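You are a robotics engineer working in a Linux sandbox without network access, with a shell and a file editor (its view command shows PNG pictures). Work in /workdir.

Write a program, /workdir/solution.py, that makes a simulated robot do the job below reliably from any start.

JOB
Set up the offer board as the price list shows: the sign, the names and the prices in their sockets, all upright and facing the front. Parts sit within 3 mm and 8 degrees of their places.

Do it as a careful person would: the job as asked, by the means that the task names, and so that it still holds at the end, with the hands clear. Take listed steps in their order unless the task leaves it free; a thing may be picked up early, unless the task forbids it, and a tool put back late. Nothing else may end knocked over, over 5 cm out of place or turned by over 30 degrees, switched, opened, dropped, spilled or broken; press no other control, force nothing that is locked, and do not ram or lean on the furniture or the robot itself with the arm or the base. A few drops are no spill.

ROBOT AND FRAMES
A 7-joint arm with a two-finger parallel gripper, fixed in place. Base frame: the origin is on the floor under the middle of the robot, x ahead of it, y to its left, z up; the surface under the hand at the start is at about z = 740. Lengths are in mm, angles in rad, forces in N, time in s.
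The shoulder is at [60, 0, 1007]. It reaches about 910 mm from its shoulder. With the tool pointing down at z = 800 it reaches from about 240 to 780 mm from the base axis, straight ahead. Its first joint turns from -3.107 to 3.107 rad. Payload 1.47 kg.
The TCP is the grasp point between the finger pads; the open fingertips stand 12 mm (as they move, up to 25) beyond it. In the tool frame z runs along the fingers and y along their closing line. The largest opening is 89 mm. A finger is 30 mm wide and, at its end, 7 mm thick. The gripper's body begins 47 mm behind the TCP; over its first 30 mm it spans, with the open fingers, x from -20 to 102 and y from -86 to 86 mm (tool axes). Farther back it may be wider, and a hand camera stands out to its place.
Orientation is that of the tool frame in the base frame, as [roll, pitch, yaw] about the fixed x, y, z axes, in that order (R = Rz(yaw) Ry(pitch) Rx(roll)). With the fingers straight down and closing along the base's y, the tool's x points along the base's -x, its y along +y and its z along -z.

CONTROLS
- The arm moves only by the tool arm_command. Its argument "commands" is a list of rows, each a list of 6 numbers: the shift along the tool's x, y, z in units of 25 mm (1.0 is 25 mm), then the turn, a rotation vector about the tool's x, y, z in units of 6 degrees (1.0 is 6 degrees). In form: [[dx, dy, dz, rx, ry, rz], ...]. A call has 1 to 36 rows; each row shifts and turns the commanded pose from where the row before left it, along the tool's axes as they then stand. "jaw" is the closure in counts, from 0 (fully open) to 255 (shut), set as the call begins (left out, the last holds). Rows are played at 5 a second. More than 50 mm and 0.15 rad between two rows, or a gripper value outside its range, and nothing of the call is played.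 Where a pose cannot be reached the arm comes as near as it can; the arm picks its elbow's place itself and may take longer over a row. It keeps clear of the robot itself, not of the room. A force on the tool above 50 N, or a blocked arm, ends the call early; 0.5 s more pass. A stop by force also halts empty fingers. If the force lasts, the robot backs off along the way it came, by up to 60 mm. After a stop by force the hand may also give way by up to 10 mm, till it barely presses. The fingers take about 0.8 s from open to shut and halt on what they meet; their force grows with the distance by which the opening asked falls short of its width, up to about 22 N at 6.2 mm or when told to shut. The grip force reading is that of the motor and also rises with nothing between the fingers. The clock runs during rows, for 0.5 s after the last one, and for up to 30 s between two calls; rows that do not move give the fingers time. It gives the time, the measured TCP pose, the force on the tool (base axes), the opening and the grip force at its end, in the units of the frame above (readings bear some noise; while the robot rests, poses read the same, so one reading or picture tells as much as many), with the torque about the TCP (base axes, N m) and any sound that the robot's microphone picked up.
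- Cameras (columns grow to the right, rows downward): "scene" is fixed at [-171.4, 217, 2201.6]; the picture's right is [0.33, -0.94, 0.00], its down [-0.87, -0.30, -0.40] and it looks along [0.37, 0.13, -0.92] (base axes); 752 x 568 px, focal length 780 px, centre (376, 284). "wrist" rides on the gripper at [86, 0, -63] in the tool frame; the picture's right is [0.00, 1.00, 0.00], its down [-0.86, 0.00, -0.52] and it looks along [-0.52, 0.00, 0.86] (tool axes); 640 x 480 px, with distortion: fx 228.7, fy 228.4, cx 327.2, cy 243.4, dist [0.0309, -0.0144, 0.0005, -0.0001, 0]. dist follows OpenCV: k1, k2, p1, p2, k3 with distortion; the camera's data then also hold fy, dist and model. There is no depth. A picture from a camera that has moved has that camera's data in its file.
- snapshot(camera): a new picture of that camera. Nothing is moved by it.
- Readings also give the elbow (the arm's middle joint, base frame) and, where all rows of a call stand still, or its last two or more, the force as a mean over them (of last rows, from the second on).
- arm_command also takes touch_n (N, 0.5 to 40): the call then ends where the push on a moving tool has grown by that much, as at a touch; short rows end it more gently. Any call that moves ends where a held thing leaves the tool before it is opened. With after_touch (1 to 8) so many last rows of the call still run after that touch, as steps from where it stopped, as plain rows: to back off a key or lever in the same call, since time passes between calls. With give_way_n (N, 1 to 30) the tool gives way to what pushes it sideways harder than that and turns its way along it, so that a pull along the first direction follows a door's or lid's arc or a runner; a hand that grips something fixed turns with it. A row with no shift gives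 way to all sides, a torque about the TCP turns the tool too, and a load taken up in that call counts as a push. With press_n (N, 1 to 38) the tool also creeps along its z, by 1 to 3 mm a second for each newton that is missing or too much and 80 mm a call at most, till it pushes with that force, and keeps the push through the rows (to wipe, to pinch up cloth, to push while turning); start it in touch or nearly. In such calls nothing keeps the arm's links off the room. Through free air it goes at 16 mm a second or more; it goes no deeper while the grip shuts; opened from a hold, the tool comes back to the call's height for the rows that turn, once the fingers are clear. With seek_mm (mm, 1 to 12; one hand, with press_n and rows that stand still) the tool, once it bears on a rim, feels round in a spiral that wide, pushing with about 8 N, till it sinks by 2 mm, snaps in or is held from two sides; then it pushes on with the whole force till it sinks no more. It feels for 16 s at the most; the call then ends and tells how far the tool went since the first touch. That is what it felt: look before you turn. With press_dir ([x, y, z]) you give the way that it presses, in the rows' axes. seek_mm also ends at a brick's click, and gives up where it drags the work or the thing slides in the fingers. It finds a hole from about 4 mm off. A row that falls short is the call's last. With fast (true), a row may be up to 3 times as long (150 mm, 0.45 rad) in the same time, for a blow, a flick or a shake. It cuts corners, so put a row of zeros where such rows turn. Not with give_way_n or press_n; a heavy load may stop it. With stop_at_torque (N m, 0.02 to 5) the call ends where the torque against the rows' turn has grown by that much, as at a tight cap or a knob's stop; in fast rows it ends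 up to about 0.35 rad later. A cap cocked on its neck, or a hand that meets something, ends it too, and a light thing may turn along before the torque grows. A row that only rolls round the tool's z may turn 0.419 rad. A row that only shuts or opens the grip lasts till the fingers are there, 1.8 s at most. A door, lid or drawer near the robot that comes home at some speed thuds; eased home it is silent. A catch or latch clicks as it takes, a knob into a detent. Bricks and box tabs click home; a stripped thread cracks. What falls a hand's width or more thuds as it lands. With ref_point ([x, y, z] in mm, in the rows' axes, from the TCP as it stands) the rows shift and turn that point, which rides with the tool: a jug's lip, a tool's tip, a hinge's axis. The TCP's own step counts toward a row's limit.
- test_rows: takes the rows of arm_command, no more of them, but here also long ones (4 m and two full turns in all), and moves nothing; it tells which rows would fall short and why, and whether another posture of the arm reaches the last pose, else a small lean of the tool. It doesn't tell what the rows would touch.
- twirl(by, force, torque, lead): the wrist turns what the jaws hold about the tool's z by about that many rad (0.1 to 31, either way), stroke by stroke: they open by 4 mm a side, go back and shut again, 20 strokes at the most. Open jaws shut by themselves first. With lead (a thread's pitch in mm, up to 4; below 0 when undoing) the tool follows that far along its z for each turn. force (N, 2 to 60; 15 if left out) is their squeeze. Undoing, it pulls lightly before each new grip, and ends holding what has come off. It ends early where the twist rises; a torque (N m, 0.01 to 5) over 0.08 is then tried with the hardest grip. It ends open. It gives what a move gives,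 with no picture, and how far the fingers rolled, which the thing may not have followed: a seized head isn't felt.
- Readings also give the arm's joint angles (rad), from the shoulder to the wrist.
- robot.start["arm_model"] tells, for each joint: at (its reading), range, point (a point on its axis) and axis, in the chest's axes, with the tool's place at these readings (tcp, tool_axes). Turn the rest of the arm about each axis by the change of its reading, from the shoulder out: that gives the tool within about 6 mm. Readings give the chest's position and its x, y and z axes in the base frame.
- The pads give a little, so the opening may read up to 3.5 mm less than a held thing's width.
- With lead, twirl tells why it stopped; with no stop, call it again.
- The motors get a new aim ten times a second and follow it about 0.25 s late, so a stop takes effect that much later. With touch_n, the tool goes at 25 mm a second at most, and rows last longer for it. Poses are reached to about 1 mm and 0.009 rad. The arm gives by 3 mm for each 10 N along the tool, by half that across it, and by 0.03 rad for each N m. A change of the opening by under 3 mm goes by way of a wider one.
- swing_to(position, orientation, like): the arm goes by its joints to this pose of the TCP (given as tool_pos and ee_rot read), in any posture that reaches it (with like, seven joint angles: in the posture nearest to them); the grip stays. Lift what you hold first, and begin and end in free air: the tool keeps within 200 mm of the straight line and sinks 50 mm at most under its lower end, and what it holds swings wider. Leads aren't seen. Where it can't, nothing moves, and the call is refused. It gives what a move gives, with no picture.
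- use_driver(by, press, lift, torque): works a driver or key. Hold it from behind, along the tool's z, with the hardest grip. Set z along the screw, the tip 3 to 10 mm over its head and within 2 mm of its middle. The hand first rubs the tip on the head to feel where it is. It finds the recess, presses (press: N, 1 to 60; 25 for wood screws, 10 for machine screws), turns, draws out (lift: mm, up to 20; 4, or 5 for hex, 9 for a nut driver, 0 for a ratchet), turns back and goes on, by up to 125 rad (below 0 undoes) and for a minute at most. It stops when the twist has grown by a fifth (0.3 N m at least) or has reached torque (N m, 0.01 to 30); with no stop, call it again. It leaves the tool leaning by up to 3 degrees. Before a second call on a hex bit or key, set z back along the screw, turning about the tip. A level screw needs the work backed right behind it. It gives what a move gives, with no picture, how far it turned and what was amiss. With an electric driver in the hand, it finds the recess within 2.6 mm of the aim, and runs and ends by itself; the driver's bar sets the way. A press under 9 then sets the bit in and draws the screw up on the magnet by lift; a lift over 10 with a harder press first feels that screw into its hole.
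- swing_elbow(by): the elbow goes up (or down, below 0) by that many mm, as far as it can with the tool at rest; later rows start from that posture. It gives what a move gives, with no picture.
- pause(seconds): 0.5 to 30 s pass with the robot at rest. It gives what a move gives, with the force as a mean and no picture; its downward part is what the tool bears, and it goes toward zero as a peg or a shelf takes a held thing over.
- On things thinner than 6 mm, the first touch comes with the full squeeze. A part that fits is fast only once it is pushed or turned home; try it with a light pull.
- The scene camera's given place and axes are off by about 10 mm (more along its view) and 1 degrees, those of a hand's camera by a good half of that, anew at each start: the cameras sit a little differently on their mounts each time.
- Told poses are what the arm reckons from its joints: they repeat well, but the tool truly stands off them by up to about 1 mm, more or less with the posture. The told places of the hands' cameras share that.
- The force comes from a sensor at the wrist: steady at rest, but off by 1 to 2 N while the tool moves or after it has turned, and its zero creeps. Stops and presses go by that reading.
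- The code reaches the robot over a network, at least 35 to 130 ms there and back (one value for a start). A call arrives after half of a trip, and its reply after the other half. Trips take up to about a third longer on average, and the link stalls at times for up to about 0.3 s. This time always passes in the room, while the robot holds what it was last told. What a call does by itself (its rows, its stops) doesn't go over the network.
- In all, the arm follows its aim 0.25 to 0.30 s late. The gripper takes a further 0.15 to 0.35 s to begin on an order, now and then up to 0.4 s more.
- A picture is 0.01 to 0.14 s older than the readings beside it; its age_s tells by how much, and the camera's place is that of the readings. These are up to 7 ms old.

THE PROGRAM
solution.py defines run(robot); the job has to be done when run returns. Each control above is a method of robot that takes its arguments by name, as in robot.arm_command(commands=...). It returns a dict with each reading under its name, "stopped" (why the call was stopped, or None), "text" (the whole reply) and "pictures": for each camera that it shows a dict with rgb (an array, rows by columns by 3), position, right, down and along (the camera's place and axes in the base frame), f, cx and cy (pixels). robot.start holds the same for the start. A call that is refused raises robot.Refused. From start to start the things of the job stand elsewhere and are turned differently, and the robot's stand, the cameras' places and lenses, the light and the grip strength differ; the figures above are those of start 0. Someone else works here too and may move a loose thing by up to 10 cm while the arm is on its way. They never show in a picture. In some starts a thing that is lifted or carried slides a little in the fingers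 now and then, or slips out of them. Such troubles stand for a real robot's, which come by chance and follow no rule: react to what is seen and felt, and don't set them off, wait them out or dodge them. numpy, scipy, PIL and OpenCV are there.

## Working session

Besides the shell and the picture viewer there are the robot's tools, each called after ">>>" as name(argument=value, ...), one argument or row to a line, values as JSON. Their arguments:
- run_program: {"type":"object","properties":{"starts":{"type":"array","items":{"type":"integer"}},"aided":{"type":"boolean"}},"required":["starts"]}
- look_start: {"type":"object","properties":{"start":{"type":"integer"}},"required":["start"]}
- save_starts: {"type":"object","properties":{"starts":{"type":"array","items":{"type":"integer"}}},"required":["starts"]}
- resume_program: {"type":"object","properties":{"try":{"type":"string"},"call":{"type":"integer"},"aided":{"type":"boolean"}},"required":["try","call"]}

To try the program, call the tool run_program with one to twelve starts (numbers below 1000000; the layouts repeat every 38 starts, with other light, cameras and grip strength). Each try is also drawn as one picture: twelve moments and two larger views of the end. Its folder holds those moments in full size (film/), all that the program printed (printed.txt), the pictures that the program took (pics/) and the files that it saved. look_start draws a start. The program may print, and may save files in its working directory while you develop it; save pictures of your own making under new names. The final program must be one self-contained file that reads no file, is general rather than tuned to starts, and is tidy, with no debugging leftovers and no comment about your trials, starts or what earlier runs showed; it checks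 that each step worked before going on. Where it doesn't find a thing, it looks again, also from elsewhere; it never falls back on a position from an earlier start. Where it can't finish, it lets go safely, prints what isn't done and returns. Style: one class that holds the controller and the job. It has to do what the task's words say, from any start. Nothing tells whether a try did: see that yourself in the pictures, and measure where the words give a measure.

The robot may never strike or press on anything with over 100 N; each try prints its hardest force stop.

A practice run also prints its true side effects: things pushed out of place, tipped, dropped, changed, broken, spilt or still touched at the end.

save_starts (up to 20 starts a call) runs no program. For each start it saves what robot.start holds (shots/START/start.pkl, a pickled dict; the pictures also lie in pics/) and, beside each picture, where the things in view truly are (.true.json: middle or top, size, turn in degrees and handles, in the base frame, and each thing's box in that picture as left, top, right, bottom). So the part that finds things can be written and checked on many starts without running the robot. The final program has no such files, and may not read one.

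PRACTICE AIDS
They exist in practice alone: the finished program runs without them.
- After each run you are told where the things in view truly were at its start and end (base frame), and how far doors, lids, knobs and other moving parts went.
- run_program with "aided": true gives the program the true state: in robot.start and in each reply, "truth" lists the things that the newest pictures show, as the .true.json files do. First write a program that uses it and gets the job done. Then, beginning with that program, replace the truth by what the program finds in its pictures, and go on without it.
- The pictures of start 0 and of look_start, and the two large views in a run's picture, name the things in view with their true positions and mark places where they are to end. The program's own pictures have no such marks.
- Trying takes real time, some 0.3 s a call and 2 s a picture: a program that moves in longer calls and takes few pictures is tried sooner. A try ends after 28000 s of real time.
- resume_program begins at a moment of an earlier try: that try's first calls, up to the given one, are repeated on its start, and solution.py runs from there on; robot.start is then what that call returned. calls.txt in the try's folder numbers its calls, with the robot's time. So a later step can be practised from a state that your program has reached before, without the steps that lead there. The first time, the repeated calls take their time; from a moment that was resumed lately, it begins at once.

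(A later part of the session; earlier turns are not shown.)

```bash
cd /workdir && sed -n 1,400p src/40_job.py
```

```text
# ---------------------------------------------------------------- the controller and the job

class OfferBoardJob:
    def __init__(self, robot):
        self.robot = robot
        self.reading = robot.start
        self.opening = OPEN
        self.held = None
        self.mount, self.calibrated, self.wood = np.eye(4), False, None
        self.table_z = TABLE_Z
        self.board = self.stand = self.basket = None
        self.trays, self.parts, self.views = [], [], []
        self.strays, self.misses, self.last_seen = [], [], {}
        self.wanted = [None] * len(SOCKETS)

    # ------------------------------------------------------------ the arm

    @property
    def tool(self):
        return pose(self.reading["tool_pos"], Rotation.from_euler("xyz", self.reading["ee_rot"]).as_matrix())

    def forward(self, angles):
        """For rows of joint angles: the tool's pose, and a point on each joint's axis with that axis."""
        model, chest = self.robot.start["arm_model"], np.array(self.robot.start["chest position"])
        axes, shift, points, ways = np.tile(np.eye(3), (len(angles), 1, 1)), 0, [], []
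        for point, way, change in zip(model["point"] + chest, unit(np.array(model["axis"])), (angles - model["at"]).T):
            points.append(axes @ point + shift)
            ways.append(axes @ way)
            axes = Rotation.from_rotvec(ways[-1] * change[:, None]).as_matrix() @ axes
            shift = points[-1] - axes @ point
        tool_axes_at_start = Rotation.from_matrix(np.array(model["tool_axes"]).T).as_matrix()
        return pose(axes @ (model["tcp"] + chest) + shift, axes @ tool_axes_at_start), np.stack(points, 1), np.stack(ways, 1)

    def inverse(self, tools):
        """Joint angles with the elbow up for poses of the tool, and whether they reach those with room to spare."""
        azimuth = np.radians(heading(tools[:, :3, 3] - 200 * tools[:, :3, 2] - SHOULDER))
        angles, free = np.tile([0, 0.3, 0, 1.7, 0, 1.1, 0], (len(tools), 1)), [0, 1, 3, 4, 5, 6]
        angles[:, 0], angles[:, 6] = azimuth, azimuth - np.radians(heading(tools[:, :3, 1]) + 90)
        for _ in range(25):
            reached, points, ways = self.forward(angles)
            error = np.c_[(tools - reached)[:, :3, 3] / 300,
                          Rotation.from_matrix(tools[:, :3, :3] @ np.swapaxes(reached[:, :3, :3], 1, 2)).as_rotvec()]
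            if abs(error).max() < 1e-3:
                break
            slopes = np.concatenate([np.cross(ways, reached[:, None, :3, 3] - points) / 300, ways], 2)[:, free]
            step = np.linalg.solve(slopes @ np.swapaxes(slopes, 1, 2) + 1e-3 * np.eye(6), slopes @ error[..., None])[..., 0]
            angles[:, free] += step / np.maximum(1, abs(step).max(1) / 0.4)[:, None]
        angles[:, 6] = (angles[:, 6] + np.pi) % (2 * np.pi) - np.pi
        low, high = np.array(self.robot.start["arm_model"]["range"]).T
        within = ((angles > low + 0.1) & (angles < high - 0.1)).all(1) & (angles[:, 3] > STRETCHED) & (angles[:, 3] < FOLDED)
        return angles, within & (abs(error).max(1) < 3e-3)

    def reachable(self, tools, obstacles):
        """Which poses the arm reaches with its forearm and wrist clear of the obstacles, and the joint angles."""
        angles, good = self.inverse(tools)
        points = self.forward(angles)[1]
        limb = np.stack([(points[:, 3] + points[:, 5]) / 2, points[:, 5], points[:, 6]], 1)
        for frame, half in obstacles:
            good &= box_distance(limb, frame, half).min(1) > 65
        return good, angles

    def carried(self, opening=None):
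        """The hand and what it holds, as boxes in the tool's frame."""
        if self.held is not None:
            return hand_boxes(self.held.width) + [(self.held.in_hand, HALF[self.held.kind])]
        return hand_boxes(self.opening if opening is None else opening)

    def rows_through(self, waypoints, stride=40.0):
        rows, here = [], self.tool
        for goal in waypoints:
            step = step_between(here, goal)
            count = int(max(np.linalg.norm(step[:3]) / stride, np.linalg.norm(step[3:]) / 0.14)) + 1
            poses = [nudged(here, step * k / count) for k in range(count + 1)]
            rows += [(step_between(a, b) / np.repeat((25, np.radians(6)), 3)).tolist() for a, b in zip(poses, poses[1:])]
            here = goal
        return rows

    def play(self, rows, **options):
        """Plays rows and tells whether a touch ended them. Anything else that stops the arm is a mishap."""
        for first in range(0, len(rows), 36):
            self.reading = self.robot.arm_command(commands=rows[first:first + 36], **options)
            stopped = self.reading["stopped"] or ""
            if self.held is not None and (self.reading["grip_width"] < self.held.width - 6 or "left the tool" in stopped):
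                self.strays.append((self.held.kind, self.tool[:3, 3]))
                self.held = None
                raise RuntimeError("the part slipped out of the fingers")
            if stopped and "touch_n" not in options:
                raise RuntimeError(f"the arm was stopped: {stopped}")
            if stopped:
                return True
        return False

    def move(self, *waypoints, stride=40.0, **options):
        return self.play(self.rows_through(waypoints, stride), **options)

    def set_opening(self, opening):
        if abs(opening - self.opening) > 0.5:
            still = 2 + int(abs(opening - self.reading["grip_width"]) / 25)
            self.opening = opening
            self.play([[0.0] * 6] * still, jaw=int(np.clip(round((OPEN - opening) / 0.347), 0, 255)))

    def route(self, goal, angles):
        """Waypoints to a pose: up, across as low as is safe for what stands about, and down, all within easy reach."""
        start, now = self.tool, np.array(self.reading["joint angles"])
        count = int(max(abs(angles - now).max() / 0.11, apart(start, goal)[0] / 30)) + 2
        path = self.forward(np.linspace(now, angles, count))[0]
        path[:, 2, 3] = np.linspace(start[2, 3], goal[2, 3], count)
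        path[0], path[-1] = start, goal
        obstacles, carried = self.obstacles() + self.airspace(), self.carried()
        for _ in range(15):
            low = np.arange(count)
            while len(low):
                low = low[(clearance(path[low], carried, obstacles) < 15) & (path[low, 2, 3] < self.table_z + 480)]
                path[low, 2, 3] += 10
            heights = path[:, 2, 3]
            path[:, 2, 3] = np.minimum(np.maximum.accumulate(heights), np.maximum.accumulate(heights[::-1])[::-1])
            elbow = self.inverse(path)[0][:, 3]
            outward = 1.0 * (elbow > FOLDED + 0.05) - (elbow < STRETCHED + 0.15)
            if not outward.any():
                break
            path[:, :3, 3] += 12 * outward[:, None] * unit((path[:, :3, 3] - SHOULDER) * (1, 1, 0))
        heights = path[:, 2, 3].copy()
        path[:, 2, 3] = np.maximum.reduce([heights, np.r_[heights[1:], 0].clip(None, heights + 12), np.r_[0, heights[:-1]].clip(None, heights + 12)])
        return path

    def travel(self, goal, descend=True):
        """Goes to a pose, or stays above it at a height that is safe for the way there."""
        angles, good = self.inverse(goal[None])
        if not good[0]:
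            raise RuntimeError("a pose is out of reach")
        for attempt in range(3):
            path = self.route(goal, angles[0])
            end = goal if descend else path[-1]
            rows = self.rows_through([path[0], *path, path[-1], end, end])
            while rows and "would fall short" not in self.robot.test_rows(commands=rows[:36]):
                self.play(rows[:36])
                rows = rows[36:]
            if not rows:
                return
            self.log("UNTANGLE", attempt)  # DEV
            if attempt == 0:
                self.reading = self.robot.swing_elbow(by=150)
            else:
                azimuth = heading(self.tool[:3, 3] - SHOULDER)
                self.move(path[0], pose(polar(430, azimuth, self.table_z + 420), self.tool[:3, :3]))
                self.swing(pose(polar(430, azimuth, self.table_z + 420), tool_axes(azimuth, 0)))
        raise RuntimeError("there is no way to a pose")

    def swing(self, goal):
        low, high = np.array(self.robot.start["arm_model"]["range"]).T
        self.reading = self.robot.swing_to(position=goal[:3, 3].tolist(),
                                           orientation=Rotation.from_matrix(goal[:3, :3]).as_euler("xyz").tolist(),
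                                           like=np.clip(self.inverse(goal[None])[0][0], low, high).tolist())
        if self.reading["stopped"]:
            raise RuntimeError(f"the arm was stopped: {self.reading['stopped']}")

    # ------------------------------------------------------------ what stands on the table

    def furniture(self):
        """The board, the price list and the basket, as boxes."""
        boxes = [] if self.board is None else board_boxes(self.board)
        if self.stand is not None:
            boxes += [box(self.stand @ SHEET, (-SHEET_HALF_WIDTH - 3, -3, -12), (SHEET_HALF_WIDTH + 3, SHEET_HEIGHT + 3, 3)),
                      box(self.stand, (-SHEET_HALF_WIDTH, 60, 0), (SHEET_HALF_WIDTH, 190, 100))]
        if self.basket is not None:
            x, y, z = BASKET
            boxes += [box(self.basket, (-x - 2, -y - 2, 0), (x + 2, y + 2, z + 3)),
                      box(self.basket, (25 - x, 25 - y, 0), (x - 25, y - 25, z + 55))]
        return boxes

    def part_boxes(self, but=None):
        return [(part.pose, HALF[part.kind]) for part in self.parts if part is not but]

    def obstacles(self, but=None):
        boxes = [box(pose(self.table_z * Z), (-1500, -1500, -50), (1500, 1500, 0))] + self.furniture() + self.part_boxes(but)
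        boxes += [] if self.board is None else peg_boxes(self.board)
        for tray in self.trays:
            x, y = tray.half
            boxes.append(box(tray.pose, (-x, -y, 0), (x, y, TRAY_FLOOR)))
            for side in (-1, 1):
                boxes += [box(tray.pose, (side * x, -y, 0), (side * (x - 5), y, TRAY_RIM)),
                          box(tray.pose, (-x, side * y, 0), (x, side * (y - 5), TRAY_RIM))]
        return boxes

    def airspace(self):
        """Room that a travelling hand keeps out of, as things may have been moved since they were seen."""
        boxes = [box(pose(self.table_z * Z), (-1500, -1500, 0), (1500, 1500, 48))]
        if self.board is not None:
            boxes.append(box(self.board, (-BOARD_HALF_WIDTH - 50, -120, 0), (BOARD_HALF_WIDTH + 50, 150, STEPS[3][2])))
        return boxes

    def ground(self, point):
        """The height of the table or the tray at a place."""
        inside = any((abs(apply(np.linalg.inv(tray.pose), point)[:2]) < tray.half).all() for tray in self.trays)
        return self.table_z + TRAY_FLOOR * inside

    def socket_pose(self, socket, board=None):
        kind, x, y, top, depth = SOCKETS[socket]
        return (self.board if board is None else board) @ pose((x, y, top - depth + HALF[kind][2]))

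    def seated(self, socket):
        return next((part for part in self.parts if part.socket == socket), None)

    # ------------------------------------------------------------ seeing

    def snapshot(self):
        view = make_view(self.robot.snapshot(camera="wrist")["pictures"]["wrist"], self.tool, self.reading["grip_width"])
        self.keep_state()  # DEV
        self.aim_view(view)
        return view

    def aim_view(self, view):
        """Gives the view the camera's calibrated pose and masks the hand."""
        view.pose = view.told @ self.mount
        hand = hand_boxes(view.opening, view.tool)[:10] + [box(view.tool, (-26, -51, -53), (28, 51, -47))]
        view.valid = view.framed & ~cover(view, hand, 1.5 if self.calibrated else 8)

    def look(self, kinds=("sign", "name", "digit")):
        """Takes a picture and brings the board and the parts up to date with it."""
        view = self.snapshot()
        view.maps = colours(view, wood_tint(view, self.wood))
        view.board = self.track_board(view)
        for kind in kinds:
            self.track_parts(view, kind)
        return view

    def hiders(self, view, but=None):
        held = [] if self.held is None else [(view.tool @ self.held.in_hand, HALF[self.held.kind] + 3)]
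        return self.part_boxes(but) + held

    def vantage(self, point, way, distance):
        """A pose from which the camera sees a point from a given side, or None."""
        azimuth = heading(point - SHOULDER)
        axes = np.array([tool_axes(azimuth + yaw, tilt) for yaw in range(-150, 151, 30) for tilt in (-15, 0, 15, 30, 45, 60)])
        tools = pose(point + distance * unit(way) - axes @ CAMERA, axes)
        sight = -unit(way) @ axes
        inward, aside = np.degrees(np.arctan2(-sight[:, 0], sight[:, 2])), np.degrees(np.arcsin(sight[:, 1]))
        obstacles = self.obstacles() + self.airspace()
        good, angles = self.reachable(tools, obstacles)
        good &= (inward > -2) & (inward < 32) & (abs(aside) < 36) & (clearance(tools, self.carried(OPEN), obstacles) > 15)
        cost = abs(angles - self.reading["joint angles"]).sum(1) + abs(angles[:, 6]) / 2 + np.hypot(inward - 20, aside) / 20
        return tools[np.where(good, cost, np.inf).argmin()] if good.any() else None

    def look_at(self, point, way, distance, **options):
        """Looks at a point from a given side, or from higher up and nearer the robot if that cannot be done."""
        homeward = unit((SHOULDER - point) * (1, 1, 0))
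        for extra, drawn in ((0, 0), (40, 0), (40, 0.3), (90, 0.3), (90, 0.7), (160, 0.7), (220, 1.5)):
            tool = self.vantage(point, unit(way) + drawn * (homeward + Z), distance + extra)
            if tool is not None:
                self.travel(tool)
                return self.look(**options)
        raise RuntimeError("there is no place to look from")

    def overview(self):
        """A view of the whole board, which is searched for anew if it is not where it was."""
        for aside in (0, 0.5, -0.5):
            view = self.look_at(apply(self.board, (0, -20, 58)), self.board[:3, :3] @ (aside, -0.3, 1), 300 + 200 * abs(aside))
            if view.board is None:
                view.board = self.locate_board(view)
                self.move_board(self.board if view.board is None else view.board)
            if view.board is not None:
                return view
        raise RuntimeError("the offer board is lost from sight")

    # ------------------------------------------------------------ seeing the board

    def search_board(self, view, middle, reach, yaws):
        light = np.log(cv2.GaussianBlur(view.rgb.max(2), (0, 0), 1.0) + 4.0) - 4
        held = self.hiders(view)[len(self.parts):]
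        image = np.dstack([np.ones_like(light), light, light ** 2]) * (view.valid & ~cover(view, held))[..., None]
        filled = {part.socket for part in self.parts}
        return sweep(lambda points: sample(image, project(view, points)), board_pattern(filled), board_score,
                     (*middle[:2], self.table_z), reach, 5, yaws)

    def fit_board(self, view, start, spread, reaches):
        hiders = self.hiders(view)[len(self.parts):] + [
            (part.pose if part.socket is None else self.socket_pose(part.socket, start), HALF[part.kind]) for part in self.parts]
        return fit_pose(start, [view], [shade(view)], lambda _, frame: board_edges(view, frame, hiders), spread, reaches)

    def locate_board(self, view, near=None):
        """The board's pose in one view, searched for widely, or None."""
        if near is None:
            _, x, y, yaw = self.search_board(view, on_level(view, (320, 170), self.table_z)[0], 380, range(0, 360, 6))
        else:
            _, x, y, yaw = self.search_board(view, near[:3, 3], 140, heading(near[:3, 0]) + np.arange(-48, 49, 4))
        _, x, y, yaw = self.search_board(view, (x, y), 15, yaw + np.arange(-6, 6.1, 1.5))
        lean = 0.002 if self.calibrated else 0.01
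        board, support, count = self.fit_board(view, level_pose(x, y, self.table_z, yaw),
                                               (10, 10, 1 if self.calibrated else 10, lean, lean, 0.1), (7, 7, 5, 4, 3, 2, 1.5))
        return board if support > 0.6 and count > 80 else None

    def track_board(self, view):
        """The board's pose as this view shows it, or None. If it has been moved, the parts in it go along."""
        if len(board_edges(view, self.board, self.hiders(view)).points) < 40:
            return None
        board, support, count = self.fit_board(view, self.board, (3, 3, 1, 0.002, 0.002, 0.02), (5, 4, 3, 2, 1.5))
        self.log("  board", round(support, 2), count, step_between(self.board, board) * [1, 1, 1, 57, 57, 57])  # DEV
        if support < 0.6:
            board = self.locate_board(view, self.board)
            self.log("  board searched", board if board is None else step_between(self.board, board) * [1, 1, 1, 57, 57, 57])  # DEV
            if board is None:
                return None
        overhead = np.linalg.norm((view.pose - board)[:2, 3]) < 220
        if overhead or apart(board, self.board)[0] > 8:
            self.move_board(board)
        return board

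    def move_board(self, board):
        """Takes the board to be at a new pose, with the parts that are on it."""
        riders = [(part, np.linalg.inv(self.board) @ part.pose) for part in self.parts if self.over_board(part.pose[:3, 3])]
        self.board = level_pose(*board[:2, 3], self.table_z, heading(board[:3, 0]))
        for part, place in riders:
            part.pose = self.board @ place

    def over_board(self, point):
        return (abs(apply(np.linalg.inv(self.board), point)[:2]) < (BOARD_HALF_WIDTH, STEPS[3][1])).all()

    def calibrate(self, sightings):
        """Finds the camera's true place on the hand from (view, pose of the board in it). Tells whether they agree."""
        targets = []
        for view, board in sightings:
            edges = board_edges(view, board, [])
            offset, contrast, slope = match_edges(view, shade(view), edges, 1.5)
            local, seen = (apply(np.linalg.inv(frame), edges.points) for frame in (board, view.pose))
            weight = np.sqrt(edge_weights(offset, contrast, 1.5) * 100 / len(offset))
            targets.append((view.told, local, seen, slope @ view.pose[:3, :3], offset, weight))
        start = level_pose(*sightings[-1][1][:2, 3], self.table_z, heading(sightings[-1][1][:3, 0]))

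        def misfit(values):
            board, errors = nudged(start, np.r_[values[6:9], 0, 0, values[9]]), []
            for told, local, seen, slope, offset, weight in targets:
                moved = apply(np.linalg.inv(told @ nudged(self.mount, values)) @ board, local)
                errors.append((np.sum((moved * seen[:, 2:] / moved[:, 2:] - seen) * slope, 1) - offset) * weight)
            return np.r_[np.concatenate(errors), values[8] * 1.5, values[:6] / (10, 10, 10, 0.01, 0.01, 0.01)]

        fit = least_squares(misfit, np.zeros(10), x_scale="jac")
        self.log("calibrate", len(sightings), np.sqrt(np.mean(fit.fun ** 2)).round(2), fit.x[:6] * [1, 1, 1, 1e3, 1e3, 1e3])  # DEV
        if np.sqrt(np.mean(fit.fun ** 2)) > 0.35:
            return False
        self.mount, self.calibrated = nudged(self.mount, fit.x), True
        self.board = nudged(start, np.r_[fit.x[6:9], 0, 0, fit.x[9]])
        self.table_z = self.board[2, 3]
        return True

    # ------------------------------------------------------------ seeing the parts

    @staticmethod
    def share_in_sight(view, frame, kind, hiders):
        points = apply(frame, PART_EDGES[kind][:, 0] * 0.8)
        points = points[points[:, 2] >= frame[2, 3]]
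        return np.mean(in_sight(view, points) & ~screened(points, view.pose[:3, 3], hiders))

    def fit_part(self, view, kind, start, hiders):
        """Fits a resting part to a view. Gives the pose and a score, of nearly 2 at best."""
        up = abs(start[2, :3])
        start = shifted(start, (self.ground(start[:3, 3]) + up @ HALF[kind] - start[2, 3]) * Z)
        frame, support, _ = fit_pose(start, [view], [view.plain], lambda _, frame: part_edges(view, frame, kind, hiders),
                                     np.r_[6 - 5.7 * up, 0.003 + 0.2 * up], (4, 3, 2, 2, 1.5))
        return levelled(frame), support + outline_scores(view, view.image, kind, frame[:3, :3], frame[None, :3, 3])[0]

    def note(self, part, view, frame, score, hiders):
        """Adds a sighting to what is known of a part: its pose, its label and which way round it is."""
        frame = min((frame @ flip for flip in FLIPS), key=lambda other: apart(part.pose, other)[1])
        distance = np.linalg.norm((frame - view.pose)[:3, 3])
        if distance < 1.3 * part.distance or apart(part.pose, frame)[0] > 5:
            part.pose, part.distance, part.score = frame, distance, score
        if score > 1.3:
            part.votes += read_part(view, frame, part.kind, hiders)
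        votes = part.votes + 0.1 * np.array([[(part.pose @ flip)[2, 2]] for flip in FLIPS])
        flip, label = np.unravel_index(votes.argmax(), votes.shape)
        part.pose, part.votes = part.pose @ FLIPS[flip], part.votes[np.arange(4) ^ flip]
        sure = part.votes[0, label] > 0.8 and part.votes[0, label] - np.delete(part.votes, label).max() > 0.45
        part.label = LABELS[part.kind][label] if sure else None
        self.last_seen[part.label] = part.pose[:3, 3]

    def edge_fit(self, views, kind, start, spread, reaches, but=None):
        """Fits a part that may lie any way. Gives the pose, the support of its edges and their number."""
        hiders = self.furniture() + self.hiders(views[0], but)
        return fit_pose(start, views, [shade(view, PLAIN_CHANNELS[kind]) for view in views],
                        lambda view, frame: part_edges(view, frame, kind, hiders), spread, reaches)

    def shows(self, view, part):
        """How well a view bears out the pose of a part on the board or leaning; None if too little of it is in sight."""
        frame = part.pose if part.socket is None else self.socket_pose(part.socket, view.board)
        _, support, count = self.edge_fit([view], part.kind, frame, (0.35, 0.35, 0.2, 0.002, 0.002, 0.004), (3, 2, 1.5), part)
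        self.log("  shows", part.label, round(support, 2), count)  # DEV
        return support if count > 15 else None

    def forget(self, part):
        self.parts = [other for other in self.parts if other is not part]

    def track_parts(self, view, kind):
        """Refits the loose parts of a kind, forgets those that are gone, and adds those that are new."""
        view.image = cv2.GaussianBlur(np.dstack([getattr(view.maps, kind), view.maps.bright]), (0, 0), 1.0)
        view.plain = shade(view, PLAIN_CHANNELS[kind])
        furniture, doubted = self.furniture(), []
        for part in [part for part in self.parts if part.kind == kind and part.socket is None]:
            hiders = furniture + self.hiders(view, part)
```

```bash
cd /workdir && sed -n 401,720p src/40_job.py
```

```text
            distance = np.linalg.norm((part.pose - view.pose)[:3, 3])
            if distance > 600 or self.share_in_sight(view, part.pose, kind, hiders) < 0.8:
                continue
            if part.propped:
                if distance < 260 and (self.shows(view, part) or 1) < 0.55:
                    self.forget(part)
                    self.strays.append((kind, part.pose[:3, 3]))
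                else:
                    self.note(part, view, part.pose, part.score, hiders)
                continue
            frame, score = self.fit_part(view, kind, part.pose, hiders)
            colour = sample(view.image, project(view, apply(part.pose, PART_EDGES[kind][:, 0] * 0.7)))[:, 0].mean()
            if score > (1.3 if part.label else 1.55):
                self.note(part, view, frame, score, hiders)
            elif colour < 0.15 or distance < max(1.1 * part.distance, 240):
                doubted.append(part)
        self.parts = [part for part in self.parts if not any(part is other for other in doubted)]
        for frame, score in self.new_sightings(view, kind):
            part = next((old for old in doubted if min(sum(apart(old.pose @ flip, frame)) for flip in FLIPS) < 15), None)
            if part is None:
                part = new_part(kind, frame)
                part.looks = max([old.looks for old in doubted if apart(old.pose, frame)[0] < 25], default=0)
            doubted = [old for old in doubted if old is not part]
            part.distance = np.inf
            self.note(part, view, frame, score, furniture + self.hiders(view))
            self.parts.append(part)
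            self.log("  new", kind, part.label, self.show(part.pose), round(score, 2), round(part.distance))  # DEV
        for part in doubted:  # DEV
            self.log("  gone", kind, part.label, self.show(part.pose))  # DEV

    def new_sightings(self, view, kind):
        """Yields the pose and the score of each part that a patch of unexplained colour shows."""
        maps, level = view.maps, self.table_z + HALF[kind][2]
        seeds = {"sign": maps.red, "name": maps.white, "digit": maps.digit}[kind] > 0.5
        seeds = cv2.morphologyEx(seeds.astype(np.uint8), cv2.MORPH_CLOSE, np.ones((3, 3))) > 0
        seeds &= view.valid & ~cover(view, self.furniture(), 4) & ~cover(view, self.hiders(view), 5)
        count, patches, stats, _ = cv2.connectedComponentsWithStats(seeds.astype(np.uint8))
        for index in sorted(range(1, count), key=lambda index: -stats[index, cv2.CC_STAT_AREA])[:40]:
            patch = (patches == index) & ~cover(view, self.hiders(view), 5)
            for _ in range(4):
                pixels = np.argwhere(patch)[:, ::-1]
                if len(pixels) < 12:
                    break
                middle = on_level(view, np.median(pixels, 0), level)[0]
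                area = abs(np.linalg.det(np.diff(project(view, middle + [X, 0 * X, Y]), axis=0)))
                share = len(pixels) / area / (4 * HALF[kind][0] * HALF[kind][1])
                if not 0.3 < share < 25 or not self.on_table(view, middle, kind):
                    break
                if kind == "digit" and maps.red[patch].mean() > 0.7:
                    break
                hiders = self.furniture() + self.hiders(view)
                spread = pixels + np.r_[project(view, middle) - project(view, middle + HALF[kind][2] * Z)] * (kind == "name")
                starts = search_part(view, view.image, kind, np.r_[pixels, spread], self.ground(middle))
                frame, score = max((self.fit_part(view, kind, start, hiders) for start in starts),
                                   key=lambda fit: fit[1] + 0.15 * abs(fit[0][2, 2]))
                whole = self.share_in_sight(view, frame, kind, hiders) > 0.8
                if not whole or score < 0.9 or box_gaps(frame[None], HALF[kind][None], *map(np.array, zip(*hiders))).min() < -6:
                    break
                yield frame, score
                patch &= ~cover(view, [(frame, HALF[kind])], 5)

    def on_table(self, view, point, kind):
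        """Whether a place is within reach, near enough to be seen well, and has the table or a tray round it."""
        if not 150 < np.linalg.norm((point - SHOULDER)[:2]) < 950 or np.linalg.norm(point - view.pose[:3, 3]) > 750:
            return False
        ring = np.r_[point[:2], self.table_z] + turn(Z, np.arange(0, 360, 15)) @ X * (HALF[kind][0] + 25)
        ring = ring[in_sight(view, ring) & ~screened(ring + Z, view.pose[:3, 3], self.furniture())]
        wood = sample(view.maps.wood, project(view, ring)) > 0.5
        return len(ring) > 3 and np.mean(wood | [self.ground(other) > self.table_z for other in ring]) > 0.3

    def unexplained(self, view, kind):
        """A map that is 1 where a kind's colour shows, -1 where it does not, and 0 where nothing can be told."""
        maps, known = view.maps, self.furniture()[len(STEPS):] + self.part_boxes() + peg_boxes(self.board)
        colour = 0.55 * maps.grey + 0.45 * maps.white if kind == "name" else maps.digit
        colour = 2 * cv2.morphologyEx(colour, cv2.MORPH_CLOSE, np.ones((5, 5))) - 1
        if kind == "name":
            known += [box(self.board, (x - HALF[k][0], y - HALF[k][1], top - depth), (x + HALF[k][0], y + HALF[k][1], top - depth))
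                      for k, x, y, top, depth in SOCKETS]
        return np.where(cover(view, known, 2), np.minimum(colour, 0), colour) * view.valid

    def odd_patches(self, view, kind, point):
        """Places near a point where a view shows more of a kind's colour than the known things account for."""
        seeds = cv2.morphologyEx(np.uint8(self.unexplained(view, kind) > 0.4), cv2.MORPH_OPEN, np.ones((3, 3)))
        _, _, stats, middles = cv2.connectedComponentsWithStats(seeds)
        eye, places = view.pose[:3, 3], []
        for area, pixel in zip(stats[1:, cv2.CC_STAT_AREA], middles[1:]):
            ray = np.linspace(eye, on_level(view, pixel, self.table_z)[0], 150)
            place = ray[np.argmax(np.min([box_distance(ray, *solid) for solid in self.obstacles()], 0) < 12)]
            share = area * (np.linalg.norm(place - eye) / view.lens[0, 0]) ** 2 / (4 * HALF[kind][0] * HALF[kind][1])
            if 0.2 < share < 12 and np.linalg.norm((place - point)[:2]) < 330 and np.linalg.norm((place - SHOULDER)[:2]) > 180:
                places.append((np.linalg.norm((place - point)[:2]) - 150 * min(share, 1), place))
        return [place for _, place in sorted(places, key=lambda entry: entry[0])]

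    def pinpoint(self, kind, point):
        """Looks at a place from three sides for a part that may lie any way. Tells whether one was found."""
        ways = np.array([(-0.7, -0.4, 1), (0.7, -0.4, 1), (0, 0.1, 1), (0.6, 0.5, 1), (-0.6, 0.5, 1)]) @ self.board[:3, :3].T
        ways = sorted(ways, key=lambda way: screened(point[None] + 5 * Z, point + 200 * way, self.furniture())[0])
        views = [self.look_at(point, way, 190 + HALF[kind][0], kinds=()) for way in ways[:3]]
        return self.work_out(kind, point, views)

    def work_out(self, kind, point, views):
        images = [cv2.GaussianBlur(self.unexplained(view, kind), (0, 0), 1.5) for view in views]
        fits = []
        for start in search_silhouettes(kind, views, images, point):
            frame, support, count = self.edge_fit(views, kind, start, (3, 3, 3, 0.1, 0.1, 0.1), (5, 4, 3, 2, 2, 1.5))
            fits.append((support * (count > 30), silhouette_scores(frame[None], kind, views, images)[0], frame))
        support, filled, frame = max(fits, key=lambda fit: fit[0] + 0.5 * fit[1])
        self.log("  pinpoint", kind, self.show(frame), round(support, 2), round(filled, 2))  # DEV
        if support < 0.6 or filled < 0.15:
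            return False
        part, hiders = new_part(kind, frame), self.furniture() + self.part_boxes()
        rest = self.ground(frame[:3, 3]) + abs(levelled(frame)[2, :3]) @ HALF[kind]
        part.propped = abs(frame[2, 3] - rest) > 3 or apart(frame, levelled(frame))[1] > 3
        for view in views:
            self.note(part, view, frame, 2.0, hiders)
        self.parts.append(part)
        return True

    def hunt(self, kind, point):
        """Looks down on a place for a part of a kind, even if it is leaning or lies on the board."""
        self.set_opening(OPEN)
        view = self.look_at(np.r_[point[:2], self.table_z + 50 * self.over_board(point)], Z, 320)
        self.parts = [part for part in self.parts if part.kind != kind or part.score > 1.55 or part.socket is not None
                      or np.linalg.norm((part.pose[:3, 3] - point)[:2]) > 150]
        for place in self.odd_patches(view, kind, point)[:2]:
            if self.pinpoint(kind, place):
                return

    # ------------------------------------------------------------ getting to know the table

    def survey_view(self, radius, azimuth, z, tilt):
        self.swing(pose(polar(radius, azimuth, z), tool_axes(azimuth, tilt)))
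        self.views.append(self.snapshot())
        return self.views[-1]

    def find_furniture(self):
        for view in self.views:
            self.aim_view(view)
            view.maps = colours(view, wood_tint(view, self.wood))
        middle, hiders = np.r_[self.board[:2, 3], self.table_z], board_boxes(self.board)
        self.stand, self.basket = find_list(self.views, middle, hiders), find_basket(self.views, middle, hiders)
        self.trays = [tray for tray in (find_tray(self.views, colour, middle, hiders) for colour in TRAYS) if tray]
        self.log("furniture", [f if f is None else self.show(f) for f in (self.stand, self.basket)], len(self.trays))  # DEV

    def survey(self):
        """Finds the board and the furniture, calibrates the camera, reads the list and finds the parts."""
        self.move(shifted(self.tool, max(1150 - self.tool[2, 3], 0) * Z))
        sightings = []
        for number, (azimuth, tilt) in enumerate(((65, 28), (25, 28), (-15, 28), (-55, 35), (5, 45), (45, 45), (105, 35))):
            if number > 2 and sightings:
                break
            view = self.survey_view(440, azimuth, 1180, tilt)
            board = self.locate_board(view)
            if board is not None:
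                sightings.append((view, board))
                self.board, self.wood = board, wood_tint(view)
        if not sightings:
            raise RuntimeError("the offer board was not found")
        for number, aside in enumerate((-25, 25, 65, -65)):
            self.survey_view(500, heading(self.board[:3, 3] - SHOULDER) + aside, 1200, 58)
            if number > 0:
                self.find_furniture()
                if self.stand is not None and self.basket is not None:
                    break
        self.calibrate_on_board(sightings)
        self.find_furniture()
        self.read_prices()
        for view in self.views:
            if view.tool[2, 0] < 0.75:
                for kind in ("sign", "name", "digit"):
                    self.track_parts(view, kind)
        self.views = []

    def calibrate_on_board(self, sightings):
        stations = ((85, 10, 215), (0, 32, 300), (-85, 5, 230), (-150, 0, 250), (-40, 25, 260), (40, 0, 280), (130, 10, 260),
                    (0, 15, 230), (-100, 15, 300), (60, 25, 320))
        for number, (yaw, tilt, height) in enumerate(stations):
            axes = tool_axes(heading(self.board[:3, 3] - SHOULDER) + yaw, tilt)
            tool = pose(apply(self.board, (0, -20, 58 + height)) - axes @ CAMERA, axes)
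            if not self.reachable(tool[None], self.obstacles())[0][0] or clearance(tool[None], self.carried(), self.obstacles()) < 30:
                continue
            self.travel(tool)
            view = self.snapshot()
            board = self.locate_board(view, self.board)
            if board is not None:
                self.board = board
                sightings.append((view, board))
            if number >= 3 and any(self.calibrate(sightings[first:]) for first in range(len(sightings) - 3)):
                return
        raise RuntimeError("the camera could not be calibrated on the board")

    def read_prices(self):
        for aside, distance in ((0, 380), (-25, 330), (25, 330), (None, None)):
            labels = [None] if self.stand is None else read_list(self.views, self.stand)
            if None not in labels:
                self.wanted = labels + list(LABELS["sign"])
                return
            if aside is None or self.stand is None:
                raise RuntimeError("the price list could not be read")
            way = self.stand[:3, :3] @ turn(Z, aside) @ (0, -1, 1.2)
            self.views.append(self.look_at(apply(self.stand @ SHEET, (0, 140, 0)), way, distance))
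            self.find_furniture()

    # ------------------------------------------------------------ finding a part

    def examine(self, part):
        """Looks at a part from where its print is most likely to show."""
        top, front = part.pose[:3, 2], -part.pose[:3, 1]
        printed = front if part.kind == "sign" else top + front * 0.5 * (abs(top[2]) < 0.5 or top[2] < 0)
        aside = printed * (1, 1, 0)
        if np.linalg.norm(aside) < 0.3:
            aside = 0.25 * unit((SHOULDER - part.pose[:3, 3]) * (1, 1, 0))
        way = Z + turn(Z, (0, 30, -30, 180, 90, -90)[part.looks % 6]) @ aside * (0.8 + 0.1 * part.looks)
        part.looks += 1
        self.set_opening(OPEN)
        self.log("examine", part.kind, self.show(part.pose), part.looks)  # DEV
        self.look_at(part.pose[:3, 3], way, 200)

    def find(self, kind, label):
        """A loose part with the label. Unread parts are examined first, then the table is searched anew."""
        places = [self.last_seen.get(label), self.board[:3, 3]]
        places += [polar(radius, azimuth, self.table_z) for radius in (420, 640) for azimuth in (0, -35, -70, 35, 70, 100)]
        places = [place for place in places if place is not None]
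        while True:
            while self.strays:
                self.hunt(*self.strays.pop())
            loose = [part for part in self.parts if part.kind == kind and part.socket is None]
            matches = [part for part in loose if part.label == label]
            unread = [part for part in loose if part.label is None and part.looks < 6]
            index = LABELS[kind].index(label)
            if any(part.propped for part in unread) and not any(part.propped for part in matches):
                self.examine(next(part for part in unread if part.propped))
            elif matches:
                return min(matches, key=lambda part: np.linalg.norm((part.pose - self.board)[:2, 3])
                           - 300 * part.pose[2, 2] - 1000 * part.propped)
            elif unread:
                self.examine(min(unread, key=lambda part: part.looks - part.votes[:, index].max() + part.votes.max()
                                 - part.score + apart(part.pose, self.tool)[0] / 500))
            elif places:
                self.hunt(kind, places.pop(0))
            else:
                raise LookupError("it was not found")

    # ------------------------------------------------------------ planning a move

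    def fits(self, tools, openings, obstacles, margin=2.0):
        """Which poses the hand reaches and leaves, at the given openings, without touching anything."""
        good = np.zeros(len(tools), bool)
        for opening in np.unique(openings):
            chosen = np.flatnonzero(openings == opening)
            for way in (tools, backed(tools, 30), shifted(tools, 30 * Z), backed(tools, 70)):
                if len(chosen):
                    chosen = chosen[clearance(way[chosen], hand_boxes(opening), obstacles) > margin]
            good[chosen] = True
        for way in (tools, backed(tools, 70), shifted(tools, 70 * Z)):
            if good.any():
                good[good] = self.reachable(way[good], obstacles)[0]
        return good

    def takes(self, part, frame, costs, skew=0):
        """Yields ways to take a part at a pose, cheapest first and some at a time: grips, tool poses, openings.

        With a skew the pads close at an angle to the part and turn it into line.
        """
        grips, obstacles = all_grips(part.kind), self.obstacles(part)
        order = np.argsort(costs)[:min(np.isfinite(costs).sum(), 1200)]
        for first in range(0, len(order), 60):
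            chosen = order[first:first + 60]
            tools = frame @ grips.poses[chosen]
            pads = pose(tools[:, :3, 3] + 15 * tools[:, :3, 2])
            tools = pads @ pose(axes=turn(Z, skew)) @ np.linalg.inv(pads) @ tools
            span = grips.widths[chosen] / np.cos(np.radians(skew)) + 38 * np.tan(np.radians(abs(skew)))
            roomy = self.fits(tools, span + 18, obstacles)
            good = roomy.copy()
            good[~roomy] = self.fits(tools[~roomy], span[~roomy] + 8, obstacles)
            ranks = np.argsort(costs[chosen] + 0.4 * ~roomy)
            ranks = ranks[good[ranks]]
            if len(ranks):
                yield chosen[ranks], tools[ranks], (span + np.where(roomy, 18, 8))[ranks]

    def first_move(self, part, takes, target):
        """The first of the takes whose grip also serves to set the part down at the target, or None."""
        grips, obstacles = all_grips(part.kind), self.obstacles(part)
        for chosen, tools, openings in takes:
            good = np.flatnonzero(self.fits(target @ grips.poses[chosen], grips.widths[chosen] + 8, obstacles, 3))
            if len(good):
                grip = chosen[good[0]]
                return Record(tool=tools[good[0]], opening=openings[good[0]], grip=grips.poses[grip], width=grips.widths[grip],
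                              target=target, socket=None)
        return None

    def resting_costs(self, kind, frame):
        return grip_costs(kind, frame, frame[2, 3] - abs(frame[2, :3]) @ HALF[kind])

    def socket_costs(self, kind, socket):
        """Only a grip near its middle holds a part true enough for its socket."""
        grips = all_grips(kind)
        costs = 1.5 * grip_costs(kind, self.socket_pose(socket), self.table_z + SOCKETS[socket][3]) + (grips.widths > 20)
        return np.where(abs(grips.poses[:, 0, 3]) < HALF[kind][0] / 3 + 9, costs, np.inf)

    def free_spots(self, part, near):
        """Open places on the table or in a tray, within easy reach, the best first."""
        things = np.concatenate([apply(frame, CORNERS * half) for frame, half in self.obstacles()[1:]])
        hull = cv2.convexHull(things[:, :2].astype(np.float32))
        spots = np.array([polar(radius, azimuth, 0) for radius in range(320, 621, 25) for azimuth in np.arange(-80, 110, 1500 / radius)])
        spots = spots[[cv2.pointPolygonTest(hull, (float(x), float(y)), True) > 40 for x, y, _ in spots]]
        spots[:, 2] = self.table_z + 11
        room = [np.min([box_distance(spots, frame, half) for frame, half in boxes], 0) for boxes in (
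            [box for box in self.obstacles(part)[1:] if box[1][2] > TRAY_FLOOR / 2], self.furniture() + self.part_boxes(part))]
        merit = np.minimum(room[1], 110) - np.linalg.norm((spots - near)[:, :2], axis=1) / 8
        merit -= abs(np.linalg.norm((spots - SHOULDER)[:, :2], axis=1) - 460) / 5
        chosen = []
        for index in np.argsort(-merit):
            if room[0][index] > 32 and all(np.linalg.norm(spots[index] - other) > 60 for other in chosen):
                chosen.append(spots[index])
        return chosen[:8]

    def stops(self, part, axes, near):
        """Yields poses in which a part may be stood down for a new grip."""
        obstacles = [box for box in self.obstacles(part)[1:] if box[1][2] > TRAY_FLOOR / 2]
```

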